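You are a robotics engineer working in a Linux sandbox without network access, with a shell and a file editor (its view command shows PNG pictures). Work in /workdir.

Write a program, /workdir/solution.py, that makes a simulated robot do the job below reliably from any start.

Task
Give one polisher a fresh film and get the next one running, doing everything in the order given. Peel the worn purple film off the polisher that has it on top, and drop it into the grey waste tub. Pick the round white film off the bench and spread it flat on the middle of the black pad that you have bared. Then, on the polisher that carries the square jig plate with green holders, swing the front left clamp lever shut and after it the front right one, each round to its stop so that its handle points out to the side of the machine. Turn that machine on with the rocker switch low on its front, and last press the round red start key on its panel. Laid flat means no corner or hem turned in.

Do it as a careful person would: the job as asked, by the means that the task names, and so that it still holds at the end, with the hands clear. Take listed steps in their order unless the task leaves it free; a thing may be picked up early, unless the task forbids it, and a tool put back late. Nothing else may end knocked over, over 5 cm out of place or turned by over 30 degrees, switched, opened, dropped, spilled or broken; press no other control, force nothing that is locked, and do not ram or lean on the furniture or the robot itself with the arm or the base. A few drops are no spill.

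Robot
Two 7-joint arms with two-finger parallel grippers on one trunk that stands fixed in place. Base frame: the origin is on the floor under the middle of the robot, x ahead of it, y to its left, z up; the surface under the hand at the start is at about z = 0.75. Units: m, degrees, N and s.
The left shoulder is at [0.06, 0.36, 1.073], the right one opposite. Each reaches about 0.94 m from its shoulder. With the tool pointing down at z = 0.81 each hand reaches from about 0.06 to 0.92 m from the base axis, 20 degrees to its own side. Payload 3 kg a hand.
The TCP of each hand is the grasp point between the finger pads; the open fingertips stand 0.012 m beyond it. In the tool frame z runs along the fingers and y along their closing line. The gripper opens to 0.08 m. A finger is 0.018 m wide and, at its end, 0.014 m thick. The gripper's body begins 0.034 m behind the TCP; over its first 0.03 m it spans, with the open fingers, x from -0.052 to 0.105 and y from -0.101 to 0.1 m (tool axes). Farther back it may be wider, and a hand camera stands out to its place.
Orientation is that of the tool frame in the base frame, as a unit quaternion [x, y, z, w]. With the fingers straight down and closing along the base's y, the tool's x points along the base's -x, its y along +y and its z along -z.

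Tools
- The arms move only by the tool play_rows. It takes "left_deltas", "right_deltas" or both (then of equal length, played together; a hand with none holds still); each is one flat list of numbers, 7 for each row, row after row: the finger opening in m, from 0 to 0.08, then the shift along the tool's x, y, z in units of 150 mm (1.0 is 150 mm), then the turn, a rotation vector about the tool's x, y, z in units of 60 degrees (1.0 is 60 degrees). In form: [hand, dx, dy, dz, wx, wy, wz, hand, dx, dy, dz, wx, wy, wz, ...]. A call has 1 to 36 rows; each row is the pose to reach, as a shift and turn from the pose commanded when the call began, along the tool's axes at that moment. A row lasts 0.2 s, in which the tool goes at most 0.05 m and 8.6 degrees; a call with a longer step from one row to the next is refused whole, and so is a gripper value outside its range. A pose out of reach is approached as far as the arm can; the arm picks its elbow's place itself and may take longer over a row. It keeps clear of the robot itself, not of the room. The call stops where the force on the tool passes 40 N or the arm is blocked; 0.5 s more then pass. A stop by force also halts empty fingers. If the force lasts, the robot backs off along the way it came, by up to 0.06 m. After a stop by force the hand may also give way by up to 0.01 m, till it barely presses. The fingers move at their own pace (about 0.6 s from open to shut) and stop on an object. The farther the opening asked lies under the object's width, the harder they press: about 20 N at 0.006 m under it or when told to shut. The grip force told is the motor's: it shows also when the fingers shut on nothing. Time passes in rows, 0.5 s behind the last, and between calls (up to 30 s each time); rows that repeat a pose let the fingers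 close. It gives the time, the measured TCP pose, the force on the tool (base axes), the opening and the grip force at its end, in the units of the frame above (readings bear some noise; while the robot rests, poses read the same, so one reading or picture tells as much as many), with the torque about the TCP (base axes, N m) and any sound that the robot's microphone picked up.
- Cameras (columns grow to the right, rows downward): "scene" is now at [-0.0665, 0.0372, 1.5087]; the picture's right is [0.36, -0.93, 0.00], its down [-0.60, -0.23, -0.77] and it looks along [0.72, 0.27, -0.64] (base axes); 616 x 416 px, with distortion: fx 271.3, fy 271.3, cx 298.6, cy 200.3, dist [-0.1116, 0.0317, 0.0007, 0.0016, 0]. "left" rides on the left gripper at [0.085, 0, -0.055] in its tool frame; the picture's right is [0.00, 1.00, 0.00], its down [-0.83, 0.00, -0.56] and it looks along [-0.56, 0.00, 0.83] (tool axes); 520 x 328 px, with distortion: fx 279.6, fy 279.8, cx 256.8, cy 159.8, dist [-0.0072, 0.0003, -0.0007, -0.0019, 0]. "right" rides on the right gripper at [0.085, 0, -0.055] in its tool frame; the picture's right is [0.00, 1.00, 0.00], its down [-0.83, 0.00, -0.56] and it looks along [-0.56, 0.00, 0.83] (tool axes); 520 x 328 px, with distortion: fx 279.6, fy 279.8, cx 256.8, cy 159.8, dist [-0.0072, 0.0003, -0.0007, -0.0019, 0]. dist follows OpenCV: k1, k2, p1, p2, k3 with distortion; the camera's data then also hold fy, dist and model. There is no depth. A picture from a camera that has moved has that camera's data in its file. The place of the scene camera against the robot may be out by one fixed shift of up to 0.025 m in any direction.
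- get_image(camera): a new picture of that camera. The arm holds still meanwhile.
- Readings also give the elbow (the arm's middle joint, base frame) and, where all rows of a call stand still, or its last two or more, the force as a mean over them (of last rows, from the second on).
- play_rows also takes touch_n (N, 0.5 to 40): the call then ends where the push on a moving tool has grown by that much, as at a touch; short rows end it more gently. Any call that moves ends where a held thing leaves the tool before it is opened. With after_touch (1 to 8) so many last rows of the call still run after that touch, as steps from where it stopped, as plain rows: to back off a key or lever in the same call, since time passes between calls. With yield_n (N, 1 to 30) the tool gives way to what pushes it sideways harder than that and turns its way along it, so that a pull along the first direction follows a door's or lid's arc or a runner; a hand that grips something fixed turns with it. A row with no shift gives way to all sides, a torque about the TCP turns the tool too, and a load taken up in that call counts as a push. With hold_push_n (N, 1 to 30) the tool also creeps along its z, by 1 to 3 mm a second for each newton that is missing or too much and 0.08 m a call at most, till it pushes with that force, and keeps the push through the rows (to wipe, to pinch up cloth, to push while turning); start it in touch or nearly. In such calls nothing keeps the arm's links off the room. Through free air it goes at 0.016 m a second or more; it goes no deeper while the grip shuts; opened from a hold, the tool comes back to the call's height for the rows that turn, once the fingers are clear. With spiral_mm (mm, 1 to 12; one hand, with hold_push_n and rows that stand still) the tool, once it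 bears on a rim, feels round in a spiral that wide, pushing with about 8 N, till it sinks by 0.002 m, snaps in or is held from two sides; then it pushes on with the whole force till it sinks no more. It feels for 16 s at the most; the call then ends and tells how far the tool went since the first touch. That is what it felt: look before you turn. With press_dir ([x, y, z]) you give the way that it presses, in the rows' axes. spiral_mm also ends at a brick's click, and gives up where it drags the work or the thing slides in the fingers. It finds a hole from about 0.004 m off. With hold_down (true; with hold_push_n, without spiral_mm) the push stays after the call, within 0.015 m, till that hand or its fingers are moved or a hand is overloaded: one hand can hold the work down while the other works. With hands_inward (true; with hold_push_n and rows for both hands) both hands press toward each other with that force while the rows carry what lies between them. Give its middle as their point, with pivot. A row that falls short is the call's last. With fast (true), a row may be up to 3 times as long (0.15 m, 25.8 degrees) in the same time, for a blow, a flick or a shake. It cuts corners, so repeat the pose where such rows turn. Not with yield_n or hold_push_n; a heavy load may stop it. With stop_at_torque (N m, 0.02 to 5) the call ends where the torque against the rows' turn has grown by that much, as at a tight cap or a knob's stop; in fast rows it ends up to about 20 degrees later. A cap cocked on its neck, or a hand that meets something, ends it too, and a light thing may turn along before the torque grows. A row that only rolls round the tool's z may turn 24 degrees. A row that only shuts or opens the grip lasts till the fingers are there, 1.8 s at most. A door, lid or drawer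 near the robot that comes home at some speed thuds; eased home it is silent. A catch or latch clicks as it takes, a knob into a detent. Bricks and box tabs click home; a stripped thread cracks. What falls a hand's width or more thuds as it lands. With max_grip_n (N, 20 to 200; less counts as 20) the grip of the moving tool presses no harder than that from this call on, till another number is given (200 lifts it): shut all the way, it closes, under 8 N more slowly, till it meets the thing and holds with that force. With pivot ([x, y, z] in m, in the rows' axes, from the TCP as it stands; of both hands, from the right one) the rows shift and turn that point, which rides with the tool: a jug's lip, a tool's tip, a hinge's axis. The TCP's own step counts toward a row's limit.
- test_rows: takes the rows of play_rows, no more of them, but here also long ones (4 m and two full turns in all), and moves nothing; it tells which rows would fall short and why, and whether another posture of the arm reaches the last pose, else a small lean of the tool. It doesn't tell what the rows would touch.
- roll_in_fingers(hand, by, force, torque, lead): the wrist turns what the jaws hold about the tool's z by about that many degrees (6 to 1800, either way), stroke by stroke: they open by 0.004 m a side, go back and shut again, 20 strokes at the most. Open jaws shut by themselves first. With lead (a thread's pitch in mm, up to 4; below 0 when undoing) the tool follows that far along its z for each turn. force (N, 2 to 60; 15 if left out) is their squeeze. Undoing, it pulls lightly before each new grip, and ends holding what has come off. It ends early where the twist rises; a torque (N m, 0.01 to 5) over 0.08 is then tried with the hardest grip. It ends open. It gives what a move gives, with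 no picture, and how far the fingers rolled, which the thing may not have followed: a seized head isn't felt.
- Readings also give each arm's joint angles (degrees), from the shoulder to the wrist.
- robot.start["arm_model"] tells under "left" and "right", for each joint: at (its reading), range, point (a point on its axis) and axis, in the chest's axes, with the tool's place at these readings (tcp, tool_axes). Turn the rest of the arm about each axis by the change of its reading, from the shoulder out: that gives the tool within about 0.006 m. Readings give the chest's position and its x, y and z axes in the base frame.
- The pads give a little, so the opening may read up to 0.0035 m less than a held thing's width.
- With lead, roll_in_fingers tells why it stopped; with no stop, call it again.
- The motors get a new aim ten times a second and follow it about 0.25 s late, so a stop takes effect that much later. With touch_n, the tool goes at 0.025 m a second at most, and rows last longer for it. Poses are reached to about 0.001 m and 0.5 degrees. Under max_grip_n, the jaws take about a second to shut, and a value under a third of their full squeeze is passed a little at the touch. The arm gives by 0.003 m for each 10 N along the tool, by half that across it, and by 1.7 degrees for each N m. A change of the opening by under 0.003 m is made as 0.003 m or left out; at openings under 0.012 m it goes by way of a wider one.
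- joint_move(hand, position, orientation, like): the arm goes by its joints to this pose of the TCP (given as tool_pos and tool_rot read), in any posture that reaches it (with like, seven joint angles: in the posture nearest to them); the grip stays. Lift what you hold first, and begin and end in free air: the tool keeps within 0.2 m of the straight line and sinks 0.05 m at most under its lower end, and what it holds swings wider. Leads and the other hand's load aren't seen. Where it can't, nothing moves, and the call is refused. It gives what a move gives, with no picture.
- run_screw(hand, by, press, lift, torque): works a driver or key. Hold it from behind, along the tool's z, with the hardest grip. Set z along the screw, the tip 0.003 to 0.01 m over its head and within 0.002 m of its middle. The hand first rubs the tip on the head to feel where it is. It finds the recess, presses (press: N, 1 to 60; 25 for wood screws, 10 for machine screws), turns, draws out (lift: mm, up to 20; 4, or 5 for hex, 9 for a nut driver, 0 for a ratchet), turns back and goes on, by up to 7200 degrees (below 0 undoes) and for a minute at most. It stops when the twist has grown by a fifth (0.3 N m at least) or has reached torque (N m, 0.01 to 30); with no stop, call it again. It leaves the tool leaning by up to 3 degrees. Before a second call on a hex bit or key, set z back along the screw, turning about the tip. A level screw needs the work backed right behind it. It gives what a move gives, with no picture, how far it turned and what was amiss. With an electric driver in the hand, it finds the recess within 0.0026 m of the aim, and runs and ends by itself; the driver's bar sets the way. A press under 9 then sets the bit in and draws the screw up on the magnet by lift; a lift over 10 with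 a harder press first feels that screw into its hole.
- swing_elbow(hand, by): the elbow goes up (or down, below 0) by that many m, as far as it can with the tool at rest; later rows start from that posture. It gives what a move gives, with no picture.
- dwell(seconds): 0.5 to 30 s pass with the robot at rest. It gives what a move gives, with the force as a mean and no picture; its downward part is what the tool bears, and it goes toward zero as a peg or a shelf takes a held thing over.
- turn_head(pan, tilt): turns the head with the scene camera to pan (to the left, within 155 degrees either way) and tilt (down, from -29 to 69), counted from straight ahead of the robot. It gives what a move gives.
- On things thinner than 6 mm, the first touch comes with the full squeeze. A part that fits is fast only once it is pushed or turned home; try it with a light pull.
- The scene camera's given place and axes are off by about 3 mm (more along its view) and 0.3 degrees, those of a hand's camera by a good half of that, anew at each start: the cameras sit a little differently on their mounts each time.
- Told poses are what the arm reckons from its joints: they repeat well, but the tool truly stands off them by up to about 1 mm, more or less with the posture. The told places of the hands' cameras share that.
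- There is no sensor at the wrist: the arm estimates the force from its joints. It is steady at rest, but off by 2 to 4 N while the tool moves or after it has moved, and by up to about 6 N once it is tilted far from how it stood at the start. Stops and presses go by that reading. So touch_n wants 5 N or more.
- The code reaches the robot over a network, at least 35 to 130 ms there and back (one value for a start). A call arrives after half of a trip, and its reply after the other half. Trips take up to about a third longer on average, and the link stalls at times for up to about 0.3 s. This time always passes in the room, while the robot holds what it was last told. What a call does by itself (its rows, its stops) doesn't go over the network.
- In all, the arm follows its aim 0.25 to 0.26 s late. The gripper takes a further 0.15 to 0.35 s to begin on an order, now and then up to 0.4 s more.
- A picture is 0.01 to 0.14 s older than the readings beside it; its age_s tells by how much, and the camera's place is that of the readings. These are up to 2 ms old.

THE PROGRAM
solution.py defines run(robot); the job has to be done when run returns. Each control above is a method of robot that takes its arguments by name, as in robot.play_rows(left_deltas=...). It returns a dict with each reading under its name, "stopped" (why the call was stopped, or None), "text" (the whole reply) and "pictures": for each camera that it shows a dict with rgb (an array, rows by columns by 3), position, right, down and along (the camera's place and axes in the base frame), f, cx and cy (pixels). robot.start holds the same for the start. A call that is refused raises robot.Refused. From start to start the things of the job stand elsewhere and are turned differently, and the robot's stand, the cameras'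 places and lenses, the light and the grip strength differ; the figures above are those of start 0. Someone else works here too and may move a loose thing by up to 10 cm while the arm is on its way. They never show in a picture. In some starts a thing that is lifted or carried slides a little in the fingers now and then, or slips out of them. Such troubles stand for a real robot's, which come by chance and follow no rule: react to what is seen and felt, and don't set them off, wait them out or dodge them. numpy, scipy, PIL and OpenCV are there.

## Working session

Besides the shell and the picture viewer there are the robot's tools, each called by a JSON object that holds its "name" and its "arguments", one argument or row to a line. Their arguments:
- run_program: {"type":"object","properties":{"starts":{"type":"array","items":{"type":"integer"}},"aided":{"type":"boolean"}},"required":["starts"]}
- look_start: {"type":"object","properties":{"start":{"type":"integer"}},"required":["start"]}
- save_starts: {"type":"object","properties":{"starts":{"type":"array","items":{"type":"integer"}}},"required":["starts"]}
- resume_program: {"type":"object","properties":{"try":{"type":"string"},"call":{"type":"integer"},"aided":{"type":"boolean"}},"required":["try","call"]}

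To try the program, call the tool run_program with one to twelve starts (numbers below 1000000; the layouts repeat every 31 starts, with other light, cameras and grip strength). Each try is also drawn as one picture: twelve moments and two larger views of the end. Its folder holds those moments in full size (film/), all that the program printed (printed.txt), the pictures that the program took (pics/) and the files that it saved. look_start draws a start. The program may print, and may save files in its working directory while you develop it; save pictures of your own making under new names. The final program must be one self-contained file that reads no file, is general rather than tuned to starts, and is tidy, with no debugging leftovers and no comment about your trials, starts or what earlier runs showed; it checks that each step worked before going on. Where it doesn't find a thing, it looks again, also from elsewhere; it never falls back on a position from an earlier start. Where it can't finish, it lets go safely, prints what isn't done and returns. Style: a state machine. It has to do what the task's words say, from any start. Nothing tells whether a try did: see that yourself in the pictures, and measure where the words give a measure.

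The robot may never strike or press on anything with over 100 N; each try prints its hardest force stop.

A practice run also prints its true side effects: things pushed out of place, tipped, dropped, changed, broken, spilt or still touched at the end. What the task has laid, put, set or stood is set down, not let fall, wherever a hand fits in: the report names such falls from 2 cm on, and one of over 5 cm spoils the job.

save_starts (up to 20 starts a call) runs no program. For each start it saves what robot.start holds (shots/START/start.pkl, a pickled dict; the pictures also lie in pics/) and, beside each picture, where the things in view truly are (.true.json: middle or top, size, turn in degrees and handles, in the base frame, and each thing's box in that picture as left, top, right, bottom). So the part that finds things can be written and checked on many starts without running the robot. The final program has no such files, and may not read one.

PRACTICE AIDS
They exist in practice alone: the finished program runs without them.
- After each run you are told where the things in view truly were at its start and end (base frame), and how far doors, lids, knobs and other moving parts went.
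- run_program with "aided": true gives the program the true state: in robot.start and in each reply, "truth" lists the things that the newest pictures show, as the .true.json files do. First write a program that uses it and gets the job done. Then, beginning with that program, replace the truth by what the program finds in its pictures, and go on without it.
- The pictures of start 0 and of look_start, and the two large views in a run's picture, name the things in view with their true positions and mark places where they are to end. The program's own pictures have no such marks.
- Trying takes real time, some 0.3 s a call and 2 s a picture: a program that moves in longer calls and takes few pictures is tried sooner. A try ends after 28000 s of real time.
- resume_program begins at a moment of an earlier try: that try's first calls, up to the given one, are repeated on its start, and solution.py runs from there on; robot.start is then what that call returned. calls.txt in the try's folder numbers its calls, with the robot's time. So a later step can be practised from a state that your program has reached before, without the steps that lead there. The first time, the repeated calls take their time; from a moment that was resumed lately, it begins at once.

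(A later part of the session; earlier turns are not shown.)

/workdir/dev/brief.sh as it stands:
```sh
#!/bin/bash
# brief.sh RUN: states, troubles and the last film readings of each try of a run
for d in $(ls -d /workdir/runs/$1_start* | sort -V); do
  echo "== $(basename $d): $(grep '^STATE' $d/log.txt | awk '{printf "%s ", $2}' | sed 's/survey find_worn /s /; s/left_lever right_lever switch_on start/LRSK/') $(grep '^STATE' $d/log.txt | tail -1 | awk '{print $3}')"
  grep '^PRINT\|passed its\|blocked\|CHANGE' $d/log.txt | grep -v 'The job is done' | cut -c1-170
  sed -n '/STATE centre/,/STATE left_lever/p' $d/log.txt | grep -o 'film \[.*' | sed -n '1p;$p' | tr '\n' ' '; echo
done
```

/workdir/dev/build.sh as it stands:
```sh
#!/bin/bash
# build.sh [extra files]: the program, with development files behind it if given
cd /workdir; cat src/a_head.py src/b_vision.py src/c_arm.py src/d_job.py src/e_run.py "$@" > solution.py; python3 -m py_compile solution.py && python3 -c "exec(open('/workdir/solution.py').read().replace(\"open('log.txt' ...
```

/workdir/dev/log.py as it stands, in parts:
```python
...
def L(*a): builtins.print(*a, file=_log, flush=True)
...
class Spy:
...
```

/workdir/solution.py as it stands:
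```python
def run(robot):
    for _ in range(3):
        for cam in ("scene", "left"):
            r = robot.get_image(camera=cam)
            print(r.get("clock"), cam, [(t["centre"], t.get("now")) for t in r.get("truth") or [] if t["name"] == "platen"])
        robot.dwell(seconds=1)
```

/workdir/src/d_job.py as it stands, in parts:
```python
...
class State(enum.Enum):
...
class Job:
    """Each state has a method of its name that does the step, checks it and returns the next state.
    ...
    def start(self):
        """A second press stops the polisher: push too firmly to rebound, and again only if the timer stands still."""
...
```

```bash
cd /workdir; dev/build.sh; cmp solution.py dev/clean_v5.py && echo same; for f in dev/x1[0-9].py dev/x2[01].py; do echo "--- $f: $(head -c 260 $f | tr '\n' ' ')"; done
```

```text
built
same
--- dev/x10.py: def run(robot):     trials(robot, {      'B': plan(0.001, (0, 68), (0, 56), (3, 45), (3, 30)),      'C': plan(0.001, (0, 57), (3, 30)),      'E': plan(0.001, (0, 65), (3, 48), (2, 30)),      'F': plan(0.0002, (0, 68), (0, 56), (0, 46), (3, 30)),     }) 
--- dev/x11.py: def run(robot):     spy, job, a = setup(robot)     home = job.film.copy(); job.come_down(home); a.look(); rng = np.random.default_rng(int(abs(spy.start['left_tool_pos'][1]) * 1e4) + int(home[0] * 1e6))     a.move(home + 0.033 * UP); a.swing_elbow_to(1.12); nam
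--- dev/x12.py: def run(robot):     spy = Spy(robot); spy.verbose = False; a = Arm(spy, 'left'); Z = 1.019; seat = vec(0.612, 0.419, Z)     def S(tag): L('X', tag, 'F%.0f' % a.push, 'z%.1f' % ((a.position[2] - Z - TIP_LENGTH) * 1e3), 'd', ((np.array(TF(a)['centre']) - seat)[:
--- dev/x13.py: import json def run(robot):     spy, job, a = setup(robot)     home = job.film.copy(); job.come_down(home); a.look(); rng = np.random.default_rng(int(abs(spy.start['left_tool_pos'][1]) * 1e4) + int(home[0] * 1e6))     a.move(home + 0.033 * UP); a.swing_elbow_t
--- dev/x14.py: import json def plan2(g0, depth, g1, keep, g2, g3, g4):     def f(job, a, c, note):         a.set_grip(g0 / 1000); touch(a, c, depth / 1000); note()         a.narrow_to(g1 / 1000); note()         if keep != depth: a.shift((depth - keep) / 1000 * UP)         a.
--- dev/x15.py:  def run(robot):     job = Job(Spy(robot)); a = job.left; a.grip = 0.0     p0 = a.position.copy()     r = a.follow([(vec(0.38, 0.417, 1.135), a.rotation)])     L(r['text'][:1500])     for i in range(3):         r = a.note(job.robot.dwell(seconds=0.5)); L(r['te
--- dev/x16.py: import json, pickle def run(robot):     spy, job, a = setup(robot); data = []     home = job.film.copy(); job.come_down(home); a.look(); rng = np.random.default_rng(int(abs(spy.start['left_tool_pos'][1]) * 1e4) + int(home[0] * 1e6))     a.move(home + 0.033 * U
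--- dev/x17.py:  def run(robot):     spy = Spy(robot); job = Job(spy); a = job.right     a.move(vec(0.5, -0.07, 1.2), DOWN)     for i in range(3):         r = spy.get_image(camera='right')         L('X', r.get('clock'), [(t['name'], t.get('centre'), {k: v for k, v in t.items(
--- dev/x18.py:  def run(robot):     spy = Spy(robot); job = Job(spy); a = job.left; spy.verbose = False     job.first = vec(0.705, 0.416, 0, 0); job.tub = vec(0.431, 0.134, 0.85, 84)     home = vec(0.7095, -0.0700, 0, -0.3)     def plat(): return [t.get('now') for t in TR['n
--- dev/x19.py:  def run(robot):     spy = Spy(robot); job = Job(spy); a = job.left; a.grip = 0.008     def T(): L('   TUB', [(t['centre'], t['yaw']) for t in TR['now'] if 'tub' in t['name']], spy.last['clock'])     a.look(); T()     for z in np.arange(0.99, 0.859, -0.02):   
--- dev/x20.py:  import pickle def run(robot):     spy = Spy(robot); job = Job(spy); a = job.left; a.grip = 0.008; spy.verbose = False     a.look()     def tub():         t = [t for t in TR['now'] if 'waste' in t['name']]         return vec(t[0]['centre'][0], t[0]['centre'][1
--- dev/x21.py:  def run(robot):     spy = Spy(robot); job = Job(spy); job.left.grip = 0.008; job.holding = True     job.first = vec(0.755, 0.467, 0, 0); job.second = vec(0.761, -0.023, 0, 0); job.tub = vec(0.482, 0.156, 0.85, 89.27); job.seat = vec(0.762, 0.469, PAD_Z)     j
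```

```bash
cd /workdir; cat > dev/x22.py <<'E'

import os, re
PLAN = {0: ('find_tub', 1), 1: ('find_tub', 2), 2: ('find_tub', 3), 3: ('lay', 1), 4: ('lay', 2), 5: ('lay', 3), 6: ('dump', 1), 7: ('lay', 4)}
NOW = {'state': None, 'n': 0, 'done': False}
def _mark(name):
    f = getattr(Job, name)
    def g(self):
        NOW['state'], NOW['n'] = name, 0
        return f(self)
    setattr(Job, name, g)
for _s in State:
    if hasattr(Job, _s.name.lower()): _mark(_s.name.lower())
class Slip:
    def __init__(s, robot, plan): s.r = robot; s.plan = plan; s.Refused = robot.Refused; s.start = robot.start
    def __getattr__(s, name): return getattr(s.r, name)
    def play_rows(s, **kw):
        NOW['n'] += 1
        if not NOW['done'] and (NOW['state'], NOW['n']) == s.plan:
            NOW['done'] = True
            d = np.array(kw['left_deltas']).reshape(-1, 7); k = max(0, len(d) // 2 - 2)
            d[k:, 0] = 0.08; kw['left_deltas'] = d.ravel().tolist(); L('PRINT made slip', s.plan, len(d))
        return s.r.play_rows(**kw)
def run(robot):
    L('PRINT cwd', os.getcwd())
    m = re.search(r'start(\d+)', os.getcwd())
    k = int(m.group(1)) % 8 if m else int(abs(robot.start['left_tool_pos'][0]) * 1e4) % 8
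    job = Job(Slip(Spy(robot), PLAN[k]))
    Job.left_lever = lambda self: State.DONE
    job.run()
E
dev/build.sh dev/log.py dev/x22.py
```

```text
built
```

{"name": "run_program", "arguments": {
  "starts": [200,201,202,203,204,205],
  "aided": true
}}

```text
start 200: the program ran to its end; ended at 128 s after 86 calls; force stops 0; side effects: none; picture: runs/061_start200/film.png
truly, at the start (base frame, m): polishing film middle [0.712, 0.469, 1.019], its own corners [[0.667, 0.514, 1.019], [0.667, 0.424, 1.019], [0.757, 0.424, 1.019], [0.757, 0.514, 1.019]], 100% lying open; waste water tub middle [0.411, 0.208, 0.8], turned -3.0 degrees; polishing film middle [0.44, 0.45, 0.75], its own corners [[0.395, 0.495, 0.75], [0.395, 0.405, 0.75], [0.485, 0.405, 0.75], [0.485, 0.495, 0.75]], 100% lying open; first polisher pad seat top [0.712, 0.469, 1.019], turned -90.0 degrees; front left clamp lever middle [0.608, 0.064, 1.043], turned to 115.0 degrees (shut 0.0, open 115.0); front right clamp lever middle [0.602, -0.112, 1.043], turned to 115.0 degrees (shut 0.0, open 115.0); mains switch middle [0.539, -0.102, 0.785], turned to -12.0 degrees (shut -12.0, open 12.0); start key middle [0.559, -0.075, 0.87], slid to -0.0 (shut 0.0, open 0.001); front right clamp lever middle [0.597, 0.374, 1.043], turned to 112.0 degrees (shut 0.0, open 115.0); front left clamp lever middle [0.601, 0.551, 1.043], turned to 115.0 degrees (shut 0.0, open 115.0); green-holder polishing jig middle [0.711, -0.022, 1.029], turned -91.0 degrees; rubber polishing pad middle [0.712, 0.469, 1.016], turned -90.0 degrees; platen middle [0.712, 0.469, 1.008], turned to -0.0 degrees (shut 0.0, open 360.0)
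truly, at the end (base frame, m): polishing film middle [0.402, 0.209, 0.766], its own corners [[0.349, 0.24, 0.762], [0.37, 0.158, 0.755], [0.455, 0.178, 0.766], [0.435, 0.259, 0.76]], 100% lying open; waste water tub middle [0.411, 0.208, 0.8], turned -3.0 degrees; polishing film middle [0.71, 0.471, 1.019], its own corners [[0.658, 0.508, 1.019], [0.673, 0.419, 1.019], [0.762, 0.435, 1.019], [0.746, 0.523, 1.019]], 100% lying open; first polisher pad seat top [0.712, 0.469, 1.019], turned -90.0 degrees; front left clamp lever middle [0.608, 0.064, 1.043], turned to 115.0 degrees (shut 0.0, open 115.0); front right clamp lever middle [0.602, -0.112, 1.043], turned to 115.0 degrees (shut 0.0, open 115.0); mains switch middle [0.539, -0.102, 0.785], turned to -12.0 degrees (shut -12.0, open 12.0); start key middle [0.559, -0.075, 0.87], slid to -0.0 (shut 0.0, open 0.001); front right clamp lever middle [0.597, 0.374, 1.043], turned to 112.0 degrees (shut 0.0, open 115.0); front left clamp lever middle [0.601, 0.551, 1.043], turned to 115.0 degrees (shut 0.0, open 115.0); rubber polishing pad middle [0.712, 0.469, 1.016], turned -90.0 degrees; platen middle [0.712, 0.469, 1.008], turned to -0.0 degrees (shut 0.0, open 360.0); start key middle [0.554, 0.412, 0.87], slid to -0.0 (shut 0.0, open 0.001); jog key middle [0.554, 0.456, 0.87], slid to -0.0 (shut 0.0, open 0.001); down key middle [0.554, 0.479, 0.87], slid to -0.0 (shut 0.0, open 0.001); back right clamp lever middle [0.813, 0.376, 1.043], turned to 115.0 degrees (shut 0.0, open 115.0)
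truly, parts that move: front left clamp lever turns from 0 (shut) to 115 (open) degrees: 115 at the start, 115 to 115 on the way, 115 at the end; front right clamp lever turns from 0 (shut) to 115 (open) degrees: 115 at the start, 115 to 115 on the way, 115 at the end; mains switch turns from -12 (shut) to 12 (open) degrees: -12 at the start, -12 to -12 on the way, -12 at the end; start key slides from 0 (shut) to 1 (open) mm: -0 at the start, -0 to -0 on the way, -0 at the end; front right clamp lever turns from 0 (shut) to 115 (open) degrees: 112 at the start, 112 to 112 on the way, 112 at the end; front left clamp lever turns from 0 (shut) to 115 (open) degrees: 115 at the start, 115 to 115 on the way, 115 at the end; platen turns from 0 (shut) to 360 (open) degrees: -0 at the start, -0 to -0 on the way, -0 at the end; front left clamp lever turns from 0 (shut) to 115 (open) degrees: 115 at the start, 115 to 115 on the way, 115 at the end
The job is done.

start 201: the program ran to its end; ended at 141 s after 95 calls; force stops 0; side effects: none; picture: runs/061_start201/film.png
truly, at the start (base frame, m): polishing film middle [0.762, 0.469, 1.019], its own corners [[0.717, 0.514, 1.019], [0.717, 0.424, 1.019], [0.807, 0.424, 1.019], [0.807, 0.514, 1.019]], 100% lying open; waste water tub middle [0.481, 0.157, 0.8], turned -91.0 degrees; polishing film middle [0.49, 0.45, 0.75], its own corners [[0.445, 0.495, 0.75], [0.445, 0.405, 0.75], [0.535, 0.405, 0.75], [0.535, 0.495, 0.75]], 100% lying open; first polisher pad seat top [0.762, 0.469, 1.019], turned -90.0 degrees; front left clamp lever middle [0.658, 0.064, 1.043], turned to 115.0 degrees (shut 0.0, open 115.0); front right clamp lever middle [0.652, -0.112, 1.043], turned to 115.0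 degrees (shut 0.0, open 115.0); mains switch middle [0.589, -0.102, 0.785], turned to -12.0 degrees (shut -12.0, open 12.0); start key middle [0.609, -0.075, 0.87], slid to -0.0 (shut 0.0, open 0.001); front right clamp lever middle [0.647, 0.374, 1.043], turned to 112.0 degrees (shut 0.0, open 115.0); front left clamp lever middle [0.651, 0.551, 1.043], turned to 115.0 degrees (shut 0.0, open 115.0); green-holder polishing jig middle [0.761, -0.022, 1.029], turned -91.0 degrees; rubber polishing pad middle [0.762, 0.469, 1.016], turned -90.0 degrees; platen middle [0.762, 0.469, 1.008], turned to -0.0 degrees (shut 0.0, open 360.0); back right clamp lever middle [0.863, 0.376, 1.043], turned to 115.0 degrees (shut 0.0, open 115.0); back right clamp lever middle [0.851, -0.131, 1.043], turned to 0.0 degrees (shut 0.0, open 115.0); bottle cap middle [0.613, 0.167, 0.902], turned -70.0 degrees
truly, at the end (base frame, m): polishing film middle [0.576, 0.464, 0.807], its own corners [[0.555, 0.466, 0.751], [0.57, 0.402, 0.807], [0.601, 0.463, 0.863], [0.582, 0.525, 0.807]], 39% lying open; waste water tub middle [0.481, 0.157, 0.8], turned -91.0 degrees; polishing film middle [0.49, 0.45, 0.75], its own corners [[0.445, 0.495, 0.75], [0.445, 0.405, 0.75], [0.535, 0.405, 0.75], [0.535, 0.495, 0.75]], 100% lying open; first polisher pad seat top [0.762, 0.469, 1.019], turned -90.0 degrees; front left clamp lever middle [0.658, 0.064, 1.043], turned to 115.0 degrees (shut 0.0, open 115.0); front right clamp lever middle [0.652, -0.112, 1.043], turned to 115.0 degrees (shut 0.0, open 115.0); mains switch middle [0.589, -0.102, 0.785], turned to -12.0 degrees (shut -12.0, open 12.0); start key middle [0.609, -0.075, 0.87], slid to -0.0 (shut 0.0, open 0.001); front right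 clamp lever middle [0.647, 0.374, 1.043], turned to 112.0 degrees (shut 0.0, open 115.0); front left clamp lever middle [0.651, 0.551, 1.043], turned to 115.0 degrees (shut 0.0, open 115.0); rubber polishing pad middle [0.762, 0.469, 1.016], turned -90.0 degrees; platen middle [0.762, 0.469, 1.008], turned to -0.0 degrees (shut 0.0, open 360.0); start key middle [0.604, 0.412, 0.87], slid to -0.0 (shut 0.0, open 0.001); clear key middle [0.604, 0.434, 0.87], slid to -0.0 (shut 0.0, open 0.001); jog key middle [0.604, 0.456, 0.87], slid to -0.0 (shut 0.0, open 0.001); down key middle [0.604, 0.479, 0.87], slid to -0.0 (shut 0.0, open 0.001)
truly, parts that move: front left clamp lever turns from 0 (shut) to 115 (open) degrees: 115 at the start, 115 to 115 on the way, 115 at the end; front right clamp lever turns from 0 (shut) to 115 (open) degrees: 115 at the start, 115 to 115 on the way, 115 at the end; mains switch turns from -12 (shut) to 12 (open) degrees: -12 at the start, -12 to -12 on the way, -12 at the end; start key slides from 0 (shut) to 1 (open) mm: -0 at the start, -0 to -0 on the way, -0 at the end; front right clamp lever turns from 0 (shut) to 115 (open) degrees: 112 at the start, 112 to 112 on the way, 112 at the end; front left clamp lever turns from 0 (shut) to 115 (open) degrees: 115 at the start, 115 to 115 on the way, 115 at the end; platen turns from 0 (shut) to 360 (open) degrees: -0 at the start, -0 to -0 on the way, -0 at the end; back right clamp lever turns from 0 (shut) to 115 (open) degrees: 115 at the start, 115 to 115 on the way, 115 at the end
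Could not find the purple film: the purple film is not in sight.
Could not find the purple film: the purple film is not in sight.
Could not find the purple film: the purple film is not in sight.
Could not find the purple film: the purple film is not in sight.
Could not find the purple film: the purple film is not in sight.
Could not find the purple film: the purple film is not in sight.
Could not find the purple film: the purple film is not in sight.
Not done: find the purple film; peel the purple film off; find the tub; drop the purple film into the tub; find the white film; pick the white film up; lay the white film on the pad; spread the white film on the middle of the pad; shut the front left lever; shut the front right lever; turn the jig polisher on; press its start key.

start 202: the program ran to its end; ended at 209 s after 133 calls; force stops 2, the hardest at 40 N; side effects: none; picture: runs/061_start202/film.png
truly, at the start (base frame, m): polishing film middle [0.712, 0.419, 1.019], its own corners [[0.667, 0.464, 1.019], [0.667, 0.374, 1.019], [0.757, 0.374, 1.019], [0.757, 0.464, 1.019]], 100% lying open; waste water tub middle [0.421, 0.194, 0.8], turned 93.0 degrees; polishing film middle [0.44, 0.4, 0.75], its own corners [[0.395, 0.445, 0.75], [0.395, 0.355, 0.75], [0.485, 0.355, 0.75], [0.485, 0.445, 0.75]], 100% lying open; first polisher pad seat top [0.712, 0.419, 1.019], turned -90.0 degrees; front left clamp lever middle [0.608, 0.014, 1.043], turned to 115.0 degrees (shut 0.0, open 115.0); front right clamp lever middle [0.602, -0.162, 1.043], turned to 115.0 degrees (shut 0.0, open 115.0); mains switch middle [0.539, -0.152, 0.785], turned to -12.0 degrees (shut -12.0, open 12.0); start key middle [0.559, -0.125, 0.87], slid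 to -0.0 (shut 0.0, open 0.001); front right clamp lever middle [0.597, 0.324, 1.043], turned to 112.0 degrees (shut 0.0, open 115.0); front left clamp lever middle [0.601, 0.501, 1.043], turned to 115.0 degrees (shut 0.0, open 115.0); green-holder polishing jig middle [0.711, -0.072, 1.029], turned -91.0 degrees; rubber polishing pad middle [0.712, 0.419, 1.016], turned -90.0 degrees; platen middle [0.712, 0.419, 1.008], turned to -0.0 degrees (shut 0.0, open 360.0); bottle cap middle [0.563, 0.117, 0.902], turned -70.0 degrees; back right clamp lever middle [0.813, 0.326, 1.043], turned to 115.0 degrees (shut 0.0, open 115.0); back right clamp lever middle [0.801, -0.181, 1.043], turned to 0.0 degrees (shut 0.0, open 115.0)
truly, at the end (base frame, m): polishing film middle [0.421, 0.203, 0.778], its own corners [[0.397, 0.259, 0.792], [0.368, 0.178, 0.775], [0.448, 0.15, 0.767], [0.47, 0.225, 0.757]], 91% lying open; waste water tub middle [0.422, 0.189, 0.8], turned 94.0 degrees; polishing film middle [0.711, 0.418, 1.019], its own corners [[0.667, 0.463, 1.021], [0.665, 0.373, 1.02], [0.755, 0.372, 1.019], [0.756, 0.462, 1.019]], 100% lying open; first polisher pad seat top [0.712, 0.419, 1.019], turned -90.0 degrees; front left clamp lever middle [0.608, 0.014, 1.043], turned to 115.0 degrees (shut 0.0, open 115.0); front right clamp lever middle [0.602, -0.162, 1.043], turned to 115.0 degrees (shut 0.0, open 115.0); mains switch middle [0.539, -0.152, 0.785], turned to -12.0 degrees (shut -12.0, open 12.0); start key middle [0.559, -0.125, 0.87], slid to -0.0 (shut 0.0, open 0.001); front right clamp lever middle [0.597, 0.324, 1.043], turned to 112.0 degrees (shut 0.0, open 115.0); front left clamp lever middle [0.601, 0.501, 1.043], turned to 115.0 degrees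 (shut 0.0, open 115.0); rubber polishing pad middle [0.712, 0.419, 1.016], turned -90.0 degrees; platen middle [0.712, 0.419, 1.008], turned to -0.0 degrees (shut 0.0, open 360.0); start key middle [0.554, 0.362, 0.87], slid to -0.0 (shut 0.0, open 0.001); clear key middle [0.554, 0.384, 0.87], slid to -0.0 (shut 0.0, open 0.001); jog key middle [0.554, 0.406, 0.87], slid to -0.0 (shut 0.0, open 0.001); down key middle [0.554, 0.429, 0.87], slid to -0.0 (shut 0.0, open 0.001)
truly, parts that move: front left clamp lever turns from 0 (shut) to 115 (open) degrees: 115 at the start, 115 to 115 on the way, 115 at the end; front right clamp lever turns from 0 (shut) to 115 (open) degrees: 115 at the start, 115 to 115 on the way, 115 at the end; mains switch turns from -12 (shut) to 12 (open) degrees: -12 at the start, -12 to -12 on the way, -12 at the end; start key slides from 0 (shut) to 1 (open) mm: -0 at the start, -0 to -0 on the way, -0 at the end; front right clamp lever turns from 0 (shut) to 115 (open) degrees: 112 at the start, 112 to 112 on the way, 112 at the end; front left clamp lever turns from 0 (shut) to 115 (open) degrees: 115 at the start, 115 to 115 on the way, 115 at the end; platen turns from 0 (shut) to 360 (open) degrees: -0 at the start, -0 to -0 on the way, -0 at the end; back right clamp lever turns from 0 (shut) to 115 (open) degrees: 115 at the start, 115 to 115 on the way, 115 at the end
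The job is done.

start 203: the program ran to its end; ended at 129 s after 95 calls; force stops 0; side effects: none; picture: runs/061_start203/film.png
truly, at the start (base frame, m): polishing film middle [0.712, 0.469, 1.019], its own corners [[0.667, 0.514, 1.019], [0.667, 0.424, 1.019], [0.757, 0.424, 1.019], [0.757, 0.514, 1.019]], 100% lying open; waste water tub middle [0.426, 0.205, 0.8], turned -172.0 degrees; polishing film middle [0.44, 0.45, 0.75], its own corners [[0.395, 0.495, 0.75], [0.395, 0.405, 0.75], [0.485, 0.405, 0.75], [0.485, 0.495, 0.75]], 100% lying open; first polisher pad seat top [0.712, 0.469, 1.019], turned -90.0 degrees; front left clamp lever middle [0.608, 0.064, 1.043], turned to 115.0 degrees (shut 0.0, open 115.0); front right clamp lever middle [0.602, -0.112, 1.043], turned to 115.0 degrees (shut 0.0, open 115.0); mains switch middle [0.539, -0.102, 0.785], turned to -12.0 degrees (shut -12.0, open 12.0); start key middle [0.559, -0.075, 0.87], slid to -0.0 (shut 0.0, open 0.001); front right clamp lever middle [0.597, 0.374, 1.043], turned to 112.0 degrees (shut 0.0, open 115.0); front left clamp lever middle [0.601, 0.551, 1.043], turned to 115.0 degrees (shut 0.0, open 115.0); rubber polishing pad middle [0.712, 0.469, 1.016], turned -90.0 degrees; platen middle [0.712, 0.469, 1.008], turned to -0.0 degrees (shut 0.0, open 360.0); green-holder polishing jig middle [0.711, -0.023, 1.029], turned -91.0 degrees; platen middle [0.718, -0.02, 1.008], turned to 0.0 degrees (shut 0.0, open 360.0); back right clamp lever middle [0.813, 0.375, 1.043], turned to 115.0 degrees (shut 0.0, open 115.0); back right clamp lever middle [0.801, -0.131, 1.043], turned to 0.0 degrees (shut 0.0, open 115.0)
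truly, at the end (base frame, m): polishing film middle [0.42, 0.204, 0.77], its own corners [[0.381, 0.248, 0.756], [0.376, 0.163, 0.765], [0.463, 0.163, 0.779], [0.463, 0.244, 0.78]], 94% lying open; waste water tub middle [0.426, 0.205, 0.8], turned -172.0 degrees; polishing film middle [0.712, 0.468, 1.019], its own corners [[0.651, 0.487, 1.019], [0.692, 0.407, 1.019], [0.772, 0.448, 1.019], [0.731, 0.528, 1.019]], 100% lying open; first polisher pad seat top [0.712, 0.469, 1.019], turned -90.0 degrees; front left clamp lever middle [0.608, 0.064, 1.043], turned to 115.0 degrees (shut 0.0, open 115.0); front right clamp lever middle [0.602, -0.112, 1.043], turned to 115.0 degrees (shut 0.0, open 115.0); mains switch middle [0.539, -0.102, 0.785], turned to -12.0 degrees (shut -12.0, open 12.0); start key middle [0.559, -0.075, 0.87], slid to -0.0 (shut 0.0, open 0.001); front right clamp lever middle [0.597, 0.374, 1.043], turned to 112.0 degrees (shut 0.0, open 115.0); front left clamp lever middle [0.601, 0.551, 1.043], turned to 115.0 degrees (shut 0.0, open 115.0); rubber polishing pad middle [0.712, 0.469, 1.016], turned -90.0 degrees; platen middle [0.712, 0.469, 1.008], turned to -0.0 degrees (shut 0.0, open 360.0); start key middle [0.554, 0.411, 0.87], slid to -0.0 (shut 0.0, open 0.001); back right clamp lever middle [0.813, 0.375, 1.043], turned to 115.0 degrees (shut 0.0, open 115.0); mode key middle [0.554, 0.523, 0.87], slid to -0.0 (shut 0.0, open 0.001); back left clamp lever middle [0.811, 0.552, 1.043], turned to 115.0 degrees (shut 0.0, open 115.0)
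truly, parts that move: front left clamp lever turns from 0 (shut) to 115 (open) degrees: 115 at the start, 115 to 115 on the way, 115 at the end; front right clamp lever turns from 0 (shut) to 115 (open) degrees: 115 at the start, 115 to 115 on the way, 115 at the end; mains switch turns from -12 (shut) to 12 (open) degrees: -12 at the start, -12 to -12 on the way, -12 at the end; start key slides from 0 (shut) to 1 (open) mm: -0 at the start, -0 to -0 on the way, -0 at the end; front right clamp lever turns from 0 (shut) to 115 (open) degrees: 112 at the start, 112 to 112 on the way, 112 at the end; front left clamp lever turns from 0 (shut) to 115 (open) degrees: 115 at the start, 115 to 115 on the way, 115 at the end; platen turns from 0 (shut) to 360 (open) degrees: -0 at the start, -0 to -0 on the way, -0 at the end; platen turns from 0 (shut) to 360 (open) degrees: 0 at the start, 0 to 0 on the way, 0 at the end
The job is done.

start 204: the program ran to its end; ended at 166 s after 107 calls; force stops 0; side effects: none; picture: runs/061_start204/film.png
truly, at the start (base frame, m): polishing film middle [0.712, 0.419, 1.019], its own corners [[0.667, 0.464, 1.019], [0.667, 0.374, 1.019], [0.757, 0.374, 1.019], [0.757, 0.464, 1.019]], 100% lying open; waste water tub middle [0.425, 0.137, 0.8], turned 4.0 degrees; polishing film middle [0.44, 0.4, 0.75], its own corners [[0.395, 0.445, 0.75], [0.395, 0.355, 0.75], [0.485, 0.355, 0.75], [0.485, 0.445, 0.75]], 100% lying open; first polisher pad seat top [0.712, 0.419, 1.019], turned -90.0 degrees; front left clamp lever middle [0.608, 0.014, 1.043], turned to 115.0 degrees (shut 0.0, open 115.0); front right clamp lever middle [0.602, -0.162, 1.043], turned to 115.0 degrees (shut 0.0, open 115.0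); mains switch middle [0.539, -0.152, 0.785], turned to -12.0 degrees (shut -12.0, open 12.0); start key middle [0.559, -0.125, 0.87], slid to -0.0 (shut 0.0, open 0.001); front right clamp lever middle [0.597, 0.324, 1.043], turned to 112.0 degrees (shut 0.0, open 115.0); front left clamp lever middle [0.601, 0.501, 1.043], turned to 115.0 degrees (shut 0.0, open 115.0); rubber polishing pad middle [0.712, 0.419, 1.016], turned -90.0 degrees; platen middle [0.712, 0.419, 1.008], turned to -0.0 degrees (shut 0.0, open 360.0); back right clamp lever middle [0.813, 0.325, 1.043], turned to 115.0 degrees (shut 0.0, open 115.0); green-holder polishing jig middle [0.711, -0.073, 1.029], turned -91.0 degrees; back left clamp lever middle [0.811, 0.502, 1.043], turned to 115.0 degrees (shut 0.0, open 115.0); back right clamp lever middle [0.801, -0.181, 1.043], turned to 0.0 degrees (shut 0.0, open 115.0)
truly, at the end (base frame, m): polishing film middle [0.425, 0.137, 0.767], its own corners [[0.383, 0.178, 0.754], [0.379, 0.098, 0.762], [0.467, 0.094, 0.763], [0.471, 0.178, 0.764]], 100% lying open; waste water tub middle [0.425, 0.137, 0.8], turned 4.0 degrees; polishing film middle [0.712, 0.418, 1.019], its own corners [[0.663, 0.458, 1.019], [0.672, 0.369, 1.019], [0.761, 0.378, 1.019], [0.752, 0.468, 1.019]], 100% lying open; first polisher pad seat top [0.712, 0.419, 1.019], turned -90.0 degrees; front left clamp lever middle [0.608, 0.014, 1.043], turned to 115.0 degrees (shut 0.0, open 115.0); front right clamp lever middle [0.602, -0.162, 1.043], turned to 115.0 degrees (shut 0.0, open 115.0); mains switch middle [0.539, -0.152, 0.785], turned to -12.0 degrees (shut -12.0, open 12.0); start key middle [0.559, -0.125, 0.87], slid to -0.0 (shut 0.0, open 0.001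); front right clamp lever middle [0.597, 0.324, 1.043], turned to 112.0 degrees (shut 0.0, open 115.0); front left clamp lever middle [0.601, 0.501, 1.043], turned to 115.0 degrees (shut 0.0, open 115.0); rubber polishing pad middle [0.712, 0.419, 1.016], turned -90.0 degrees; platen middle [0.712, 0.419, 1.008], turned to -0.0 degrees (shut 0.0, open 360.0); start key middle [0.554, 0.361, 0.87], slid to -0.0 (shut 0.0, open 0.001); clear key middle [0.554, 0.384, 0.87], slid to -0.0 (shut 0.0, open 0.001); jog key middle [0.554, 0.406, 0.87], slid to -0.0 (shut 0.0, open 0.001); down key middle [0.554, 0.429, 0.87], slid to -0.0 (shut 0.0, open 0.001)
truly, parts that move: front left clamp lever turns from 0 (shut) to 115 (open) degrees: 115 at the start, 115 to 115 on the way, 115 at the end; front right clamp lever turns from 0 (shut) to 115 (open) degrees: 115 at the start, 115 to 115 on the way, 115 at the end; mains switch turns from -12 (shut) to 12 (open) degrees: -12 at the start, -12 to -12 on the way, -12 at the end; start key slides from 0 (shut) to 1 (open) mm: -0 at the start, -0 to -0 on the way, -0 at the end; front right clamp lever turns from 0 (shut) to 115 (open) degrees: 112 at the start, 112 to 112 on the way, 112 at the end; front left clamp lever turns from 0 (shut) to 115 (open) degrees: 115 at the start, 115 to 115 on the way, 115 at the end; platen turns from 0 (shut) to 360 (open) degrees: -0 at the start, -0 to -0 on the way, -0 at the end; back right clamp lever turns from 0 (shut) to 115 (open) degrees: 115 at the start, 115 to 115 on the way, 115 at the end
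The job is done.

start 205: the program ran to its end; ended at 315 s after 207 calls; force stops 6, the hardest at 40 N; side effects: none; picture: runs/061_start205/film.png
truly, at the start (base frame, m): polishing film middle [0.762, 0.469, 1.019], its own corners [[0.717, 0.514, 1.019], [0.717, 0.424, 1.019], [0.807, 0.424, 1.019], [0.807, 0.514, 1.019]], 100% lying open; waste water tub middle [0.469, 0.193, 0.8], turned -65.0 degrees; polishing film middle [0.49, 0.45, 0.75], its own corners [[0.445, 0.495, 0.75], [0.445, 0.405, 0.75], [0.535, 0.405, 0.75], [0.535, 0.495, 0.75]], 100% lying open; first polisher pad seat top [0.762, 0.469, 1.019], turned -90.0 degrees; front left clamp lever middle [0.658, 0.064, 1.043], turned to 115.0 degrees (shut 0.0, open 115.0); front right clamp lever middle [0.652, -0.112, 1.043], turned to 115.0 degrees (shut 0.0, open 115.0); mains switch middle [0.589, -0.102, 0.785], turned to -12.0 degrees (shut -12.0, open 12.0); start key middle [0.609, -0.075, 0.87], slid to -0.0 (shut 0.0, open 0.001); front right clamp lever middle [0.647, 0.374, 1.043], turned to 112.0 degrees (shut 0.0, open 115.0); front left clamp lever middle [0.651, 0.551, 1.043], turned to 115.0 degrees (shut 0.0, open 115.0); rubber polishing pad middle [0.762, 0.469, 1.016], turned -90.0 degrees; platen middle [0.762, 0.469, 1.008], turned to -0.0 degrees (shut 0.0, open 360.0); start key middle [0.604, 0.412, 0.87], slid to -0.0 (shut 0.0, open 0.001); bottle cap middle [0.613, 0.167, 0.902], turned -70.0 degrees; clear key middle [0.604, 0.434, 0.87], slid to -0.0 (shut 0.0, open 0.001); jog key middle [0.604, 0.456, 0.87], slid to -0.0 (shut 0.0, open 0.001)
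truly, at the end (base frame, m): polishing film middle [0.469, 0.193, 0.766], its own corners [[0.467, 0.252, 0.755], [0.408, 0.195, 0.76], [0.474, 0.135, 0.756], [0.53, 0.19, 0.763]], 98% lying open; waste water tub middle [0.469, 0.193, 0.8], turned -65.0 degrees; polishing film middle [0.582, 0.499, 0.81], its own corners [[0.564, 0.475, 0.754], [0.588, 0.441, 0.833], [0.598, 0.523, 0.866], [0.575, 0.558, 0.787]], 36% lying open; first polisher pad seat top [0.762, 0.469, 1.019], turned -90.0 degrees; front left clamp lever middle [0.658, 0.064, 1.043], turned to 115.0 degrees (shut 0.0, open 115.0); front right clamp lever middle [0.652, -0.112, 1.043], turned to 115.0 degrees (shut 0.0, open 115.0); mains switch middle [0.589, -0.102, 0.785], turned to -12.0 degrees (shut -12.0, open 12.0); start key middle [0.609, -0.075, 0.87], slid to -0.0 (shut 0.0, open 0.001); front right clamp lever middle [0.647, 0.374, 1.043], turned to 112.0 degrees (shut 0.0, open 115.0); front left clamp lever middle [0.651, 0.551, 1.043], turned to 115.0 degrees (shut 0.0, open 115.0); rubber polishing pad middle [0.762, 0.469, 1.016], turned -90.0 degrees; platen middle [0.762, 0.469, 1.008], turned to 0.0 degrees (shut 0.0, open 360.0); start key middle [0.604, 0.412, 0.87], slid to -0.0 (shut 0.0, open 0.001); back right clamp lever middle [0.863, 0.376, 1.043], turned to 115.0 degrees (shut 0.0, open 115.0); back left clamp lever middle [0.86, 0.553, 1.043], turned to 115.0 degrees (shut 0.0, open 115.0); bottle cap middle [0.613, 0.167, 0.902], turned -70.0 degrees
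truly, parts that move: front left clamp lever turns from 0 (shut) to 115 (open) degrees: 115 at the start, 115 to 115 on the way, 115 at the end; front right clamp lever turns from 0 (shut) to 115 (open) degrees: 115 at the start, 115 to 115 on the way, 115 at the end; mains switch turns from -12 (shut) to 12 (open) degrees: -12 at the start, -12 to -12 on the way, -12 at the end; start key slides from 0 (shut) to 1 (open) mm: -0 at the start, -0 to -0 on the way, -0 at the end; front right clamp lever turns from 0 (shut) to 115 (open) degrees: 112 at the start, 112 to 112 on the way, 112 at the end; front left clamp lever turns from 0 (shut) to 115 (open) degrees: 115 at the start, 115 to 115 on the way, 115 at the end; platen turns from 0 (shut) to 360 (open) degrees: -0 at the start, -0 to -0 on the way, 0 at the end; clear key slides from 0 (shut) to 1 (open) mm: -0 at the start, -0 to -0 on the way, -0 at the end
Could not pick the white film up: the left hand met something on its way.
Not done: find the white film; pick the white film up; lay the white film on the pad; spread the white film on the middle of the pad; shut the front left lever; shut the front right lever; turn the jig polisher on; press its start key.
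```

```bash
cd /workdir; dev/build.sh; cmp solution.py dev/clean_v5.py && echo same; dev/brief.sh 061 | cut -c1-330; echo; sed -n '/made slip/,/STATE find_fresh/p' runs/061_start202/log.txt | cut -c1-200 | grep -v FIT | head -50
```

```text
built
same
== 061_start200: s peel find_tub find_worn peel find_tub dump find_fresh pick lay centre centre  t=118
PRINT cwd /workdir/runs/061_start200
PRINT made slip ('find_tub', 1) 3
film [0.709, 0.471, 1.019] top 1.021 c [0, 0, 0, 0] o 1.00 film [0.71, 0.471, 1.019] top 1.021 c [0, 0, 0, 0] o 1.00 
== 061_start201: s peel find_tub find_worn find_worn find_worn find_worn find_worn find_worn find_worn  t=123
PRINT cwd /workdir/runs/061_start201
PRINT made slip ('find_tub', 2) 7
PRINT Could not find the purple film: the purple film is not in sight.
PRINT Could not find the purple film: the purple film is not in sight.
PRINT Could not find the purple film: the purple film is not in sight.
PRINT Could not find the purple film: the purple film is not in sight.
PRINT Could not find the purple film: the purple film is not in sight.
PRINT Could not find the purple film: the purple film is not in sight.
PRINT Could not find the purple film: the purple film is not in sight.
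PRINT Not done: find the purple film; peel the purple film off; find the tub; drop the purple film into the tub; find the white film; pick the white film up; lay the whit

== 061_start202: s peel find_tub find_worn peel find_worn peel find_worn peel find_tub dump find_fresh pick lay centre centre  t=198
PRINT cwd /workdir/runs/061_start202
PRINT made slip ('find_tub', 3) 5
   40 l n19 [0.354, 0.4037, 0.763] F [-2.1, -1.2, 1.2] g 0.0103 q [79, 41, -62, 160, 94, 36, -71]  STOP stopped in row 12 (left hand): the force on the tool passed its li
   75 l n6  [0.3754, 0.3955, 0.7636] F [-0.2, -0.8, 0.6] g 0.0802 q [96, 75, -69, 159, 103, 68, -63]  STOP stopped in row 5 (left hand): the force on the tool passed its 
film [0.707, 0.412, 1.019] top 1.021 c [2, 1, 0, 0] o 1.00 film [0.711, 0.418, 1.019] top 1.021 c [2, 1, 0, 0] o 1.00 
== 061_start203: s peel find_tub dump find_fresh pick lay centre find_fresh pick lay centre centre  t=119
PRINT cwd /workdir/runs/061_start203
PRINT made slip ('lay', 1) 7
film [0.447, 0.484, 0.75] top 0.751 c [1, 0, 0, 0] o 1.00 film [0.712, 0.468, 1.019] top 1.019 c [0, 0, 0, 0] o 1.00 
== 061_start204: s peel find_tub dump find_fresh pick lay centre find_fresh pick find_fresh pick lay centre centre  t=156
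PRINT cwd /workdir/runs/061_start204
PRINT made slip ('lay', 2) 10
film [0.474, 0.427, 0.75] top 0.750 c [0, 0, 0, 0] o 1.00 film [0.712, 0.418, 1.019] top 1.019 c [0, 0, 0, 0] o 1.00 
== 061_start205: s peel find_tub dump find_fresh pick lay centre find_fresh pick find_fresh pick find_fresh pick find_fresh pick find_fresh pick find_fresh pick find_fresh pick  t=291
PRINT cwd /workdir/runs/061_start205
PRINT made slip ('lay', 3) 11
   73 l n27 [0.5202, 0.378, 0.7624] F [-1.1, 1.2, 1.8] g 0.0099 q [79, 77, -71, 134, 93, 68, -54]  STOP stopped in row 10 (left hand): the force on the tool passed its li
   91 l n2  [0.5363, 0.3545, 0.7872] F [0.1, 1.1, 1.5] g 0.0097 q [26, 24, -21, 139, 26, 19, -18]  STOP stopped in row 2 (left hand): the force on the tool passed its lim
PRINT Could not pick the white film up: the left hand met something on its way.
  107 l n2  [0.5364, 0.3542, 0.7863] F [-1.2, 0.8, 1.2] g 0.01 q [28, 24, -23, 139, 28, 19, -19]  STOP stopped in row 2 (left hand): the force on the tool passed its limi
  112 l n27 [0.5198, 0.3835, 0.7625] F [-0.2, 0.1, 0.3] g 0.01 q [79, 79, -72, 135, 94, 70, -55]  STOP stopped in row 11 (left hand): the force on the tool passed its lim
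  135 l n27 [0.4985, 0.4195, 0.7625] F [-0.3, -0.3, 0.3] g 0.0096 q [76, 77, -71, 138, 95, 68, -60]  STOP stopped in row 22 (left hand): the force on the tool passed its 
  202 l n27 [0.5327, 0.3561, 0.7625] F [-0.9, 0.0, 0.6] g 0.01 q [80, 78, -72, 132, 93, 68, -51]  STOP stopped in row 3 (left hand): the force on the tool passed its limi
PRINT Not done: find the white film; pick the white film up; lay the white film on the pad; spread the white film on the middle of the pad; shut the front left lever; shu
film [0.582, 0.499, 0.81] top 0.870 c [-56, 23, 56, -23] o 0.36 film [0.582, 0.499, 0.81] top 0.870 c [-56, 23, 56, -23] o 0.36 

PRINT made slip ('find_tub', 3) 5
   19 l n5  [0.474, 0.2661, 1.1212] F [-0.4, 0.0, -1.2] g 0.0802 q [5, -10, 5, 120, 4, 89, 9]    film [0.379, 0.322, 0.783] top 0.819 c [-13, 35, 19, -30] o 0.88
   20 image left
STATE find_worn t=29
   21 l n8  [0.4744, 0.4176, 1.1357] F [-3.0, -2.1, -0.3] g 0.008 q [-1, -25, -5, 134, -2, 70, -5]    film [0.442, 0.41, 0.75] top 0.750 c [0, 0, 0, 0] o 1.00
   22 l n11 [0.7097, 0.4163, 1.1342] F [1.3, -0.1, -0.1] g 0.008 q [-1, 17, -4, 86, 1, 76, -6]    film [0.442, 0.41, 0.75] top 0.750 c [0, 0, 0, 0] o 1.00
   23 l n8  [0.7102, 0.4162, 1.058] F [-0.2, -1.3, 1.9] g 0.008 q [-1, 18, -4, 95, 1, 66, -6]    film [0.442, 0.41, 0.75] top 0.750 c [0, 0, 0, 0] o 1.00
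   24 l n1  [0.7101, 0.4165, 1.058] F [0.9, -0.6, 1.1] g 0.0566 q [-1, 18, -4, 95, 1, 66, -6]    film [0.442, 0.41, 0.75] top 0.750 c [0, 0, 0, 0] o 1.00
   25 l n1  [0.7101, 0.4165, 1.058] F [0.8, -0.5, 1.1] g 0.0798 q [-1, 18, -4, 95, 1, 66, -6]    film [0.442, 0.41, 0.75] top 0.750 c [0, 0, 0, 0] o 1.00
   26 l n3  [0.7095, 0.4173, 1.1346] F [-0.9, -1.6, 1.0] g 0.0798 q [-1, 17, -4, 86, 1, 76, -5]    film [0.442, 0.41, 0.75] top 0.750 c [0, 0, 0, 0] o 1.00
   27 l n2  [0.6792, 0.4184, 1.1439] F [-1.6, -0.5, -1.9] g 0.0798 q [-1, 11, -4, 93, 0, 75, -6]    film [0.442, 0.41, 0.75] top 0.750 c [0, 0, 0, 0] o 1.00
   28 image left
   29 l n7  [0.4745, 0.4184, 1.1359] F [-0.4, -1.4, -0.9] g 0.0798 q [-2, -25, -5, 134, -1, 70, -6]    film [0.442, 0.41, 0.75] top 0.750 c [0, 0, 0, 0] o 1.00
   30 l n4  [0.4742, 0.3226, 1.1195] F [-0.6, -1.3, -1.0] g 0.0798 q [2, -12, 1, 122, 1, 89, 4]    film [0.377, 0.331, 0.755] top 0.765 c [4, 5, 2, 0] o 1.00
   31 image left
   32 l n4  [0.4746, 0.4168, 1.1203] F [1.9, 0.8, -1.9] g 0.0798 q [-2, -11, -4, 121, -2, 89, -6]    film [0.442, 0.41, 0.75] top 0.750 c [0, 0, 0, 0] o 1.00
   33 image left
STATE peel t=50
   34 l n8  [0.3538, 0.3684, 0.9002] F [0.7, -1.4, -0.7] g 0.0099 q [0, -21, -1, 169, -1, 40, 0]    film [0.377, 0.331, 0.755] top 0.765 c [4, 5, 2, 0] o 1.00
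   35 l n7  [0.3545, 0.3672, 0.7991] F [-0.7, -2.0, -1.0] g 0.0099 q [0, 3, -1, 173, 0, 3, -1]    film [0.377, 0.331, 0.755] top 0.765 c [4, 5, 2, 0] o 1.00
   36 l n2  [0.3541, 0.3671, 0.7834] F [0.5, -0.9, 1.5] g 0.0099 q [0, 7, 0, 172, 1, 0, -2]    film [0.377, 0.331, 0.755] top 0.765 c [4, 5, 2, 0] o 1.00
   37 swing_elbow -0.2549999999999999 q [90, 36, -68, 163, 88, 33, -60] [0.1329, 0.1478, 1.311] 
   38 l n3  [0.3538, 0.3678, 0.7733] F [-1.5, -2.2, 1.4] g 0.0099 q [87, 37, -64, 162, 91, 33, -62]    film [0.377, 0.331, 0.755] top 0.765 c [4, 5, 2, 0] o 1.00
   39 l n6  [0.3542, 0.368, 0.7631] F [-0.4, -3.6, 5.3] g 0.0103 q [85, 39, -61, 161, 94, 33, -64]    film [0.377, 0.331, 0.755] top 0.771 c [-8, -3, 14, 8] o 1.00
   40 l n19 [0.354, 0.4037, 0.763] F [-2.1, -1.2, 1.2] g 0.0103 q [79, 41, -62, 160, 94, 36, -71]  STOP stopped in row 12 (left hand): the force on the tool passed its limit   film [0.377, 0.367, 0.75
   41 l n4  [0.3542, 0.404, 0.7877] F [0.7, -1.3, -2.0] g 0.0099 q [85, 37, -70, 163, 87, 34, -66]    film [0.378, 0.367, 0.754] top 0.761 c [-3, 4, 6, 4] o 1.00
STATE find_worn t=65
   42 swing_elbow 0.09289999999999998 q [22, 8, -18, 169, 44, 3, -40] [0.1852, 0.337, 1.3738] 
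   43 l n6  [0.4745, 0.4038, 0.9313] F [-0.6, -2.5, -1.6] g 0.0798 q [35, -11, -42, 152, -12, 37, 3]    film [0.442, 0.41, 0.75] top 0.750 c [0, 0, 0, 0] o 1.00
   44 l n7  [0.4743, 0.419, 1.1341] F [-0.5, -1.2, -1.5] g 0.0798 q [30, -30, -32, 134, -16, 72, 6]    film [0.442, 0.41, 0.75] top 0.750 c [0, 0, 0, 0] o 1.00
   45 l n7  [0.6793, 0.4184, 1.1423] F [-2.3, -0.8, -0.2] g 0.0798 q [32, 15, -43, 93, 10, 76, -12]    film [0.442, 0.41, 0.75] top 0.750 c [0, 0, 0, 0] o 1.00
   46 image left
   47 l n7  [0.4741, 0.4191, 1.1354] F [0.8, -0.1, 1.4] g 0.0798 q [32, -31, -34, 134, -17, 73, 7]    film [0.442, 0.41, 0.75] top 0.750 c [0, 0, 0, 0] o 1.00
   48 l n4  [0.4737, 0.3222, 1.1195] F [-0.8, -1.8, -0.2] g 0.0798 q [39, -14, -31, 122, -4, 89, 10]    film [0.378, 0.367, 0.754] top 0.761 c [-3, 4, 6, 4] o 1.00
   49 image left
   50 l n4  [0.4747, 0.4168, 1.1208] F [0.2, -0.7, -1.0] g 0.0798 q [36, -15, -38, 121, -9, 90, 1]    film [0.442, 0.41, 0.75] top 0.750 c [0, 0, 0, 0] o 1.00
   51 image left
STATE peel t=80
   52 l n8  [0.3744, 0.3952, 0.9003] F [0.2, 0.0, -0.2] g 0.0095 q [26, -24, -39, 167, -25, 36, 11]    film [0.378, 0.367, 0.754] top 0.761 c [-3, 4, 6, 4] o 1.00
   53 l n7  [0.3749, 0.3956, 0.7993] F [0.6, -1.6, 1.1] g 0.0095 q [36, 7, -33, 167, 31, 7, -28]    film [0.378, 0.367, 0.754] top 0.761 c [-3, 4, 6, 4] o 1.00
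   54 l n2  [0.3752, 0.3955, 0.7833] F [-0.6, -0.7, -1.1] g 0.0095 q [26, 11, -20, 165, 46, 5, -39]    film [0.378, 0.367, 0.754] top 0.761 c [-3, 4, 6, 4] o 1.00
   55 swing_elbow -0.2469999999999999 q [98, 76, -73, 160, 101, 72, -61] [0.0901, 0.0389, 1.1229] 
   56 l n3  [0.3746, 0.3956, 0.7733] F [0.0, -1.2, -1.0] g 0.0095 q [97, 76, -71, 160, 102, 71, -62]    film [0.378, 0.367, 0.754] top 0.761 c [-3, 4, 6, 4] o 1.00
   57 l n6  [0.3751, 0.3956, 0.7633] F [-3.1, -2.5, 5.6] g 0.0095 q [96, 76, -69, 159, 104, 70, -62]    film [0.378, 0.368, 0.754] top 0.767 c [-1, 8, 3, -1] o 1.00
   58 l n9  [0.3756, 0.4258, 0.7634] F [0.3, -3.3, 6.3] g 0.0095 q [91, 78, -70, 158, 104, 72, -67]    film [0.379, 0.398, 0.754] top 0.766 c [-1, 8, 3, -1] o 1.00
   59 l n4  [0.3748, 0.4258, 0.7858] F [0.2, -2.7, -1.3] g 0.0095 q [93, 78, -74, 160, 100, 73, -66]    film [0.378, 0.398, 0.754] top 0.762 c [-2, 5, 5, 1] o 1.00
STATE find_worn t=95
   60 swing_elbow 0.2850999999999999 q [38, 13, -35, 163, 55, 9, -51] [0.2001, 0.3109, 1.3639] 
   61 l n6  [0.4746, 0.4256, 0.9301] F [-0.6, -2.6, -0.9] g 0.0802 q [50, -15, -61, 150, -22, 39, 6]    film [0.442, 0.441, 0.75] top 0.750 c [0, 0, 0, 0] o 1.00
   62 l n7  [0.474, 0.4198, 1.1351] F [-0.9, -1.2, -0.6] g 0.0802 q [42, -35, -42, 133, -23, 75, 12]    film [0.442, 0.441, 0.75] top 0.750 c [0, 0, 0, 0] o 1.00
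```

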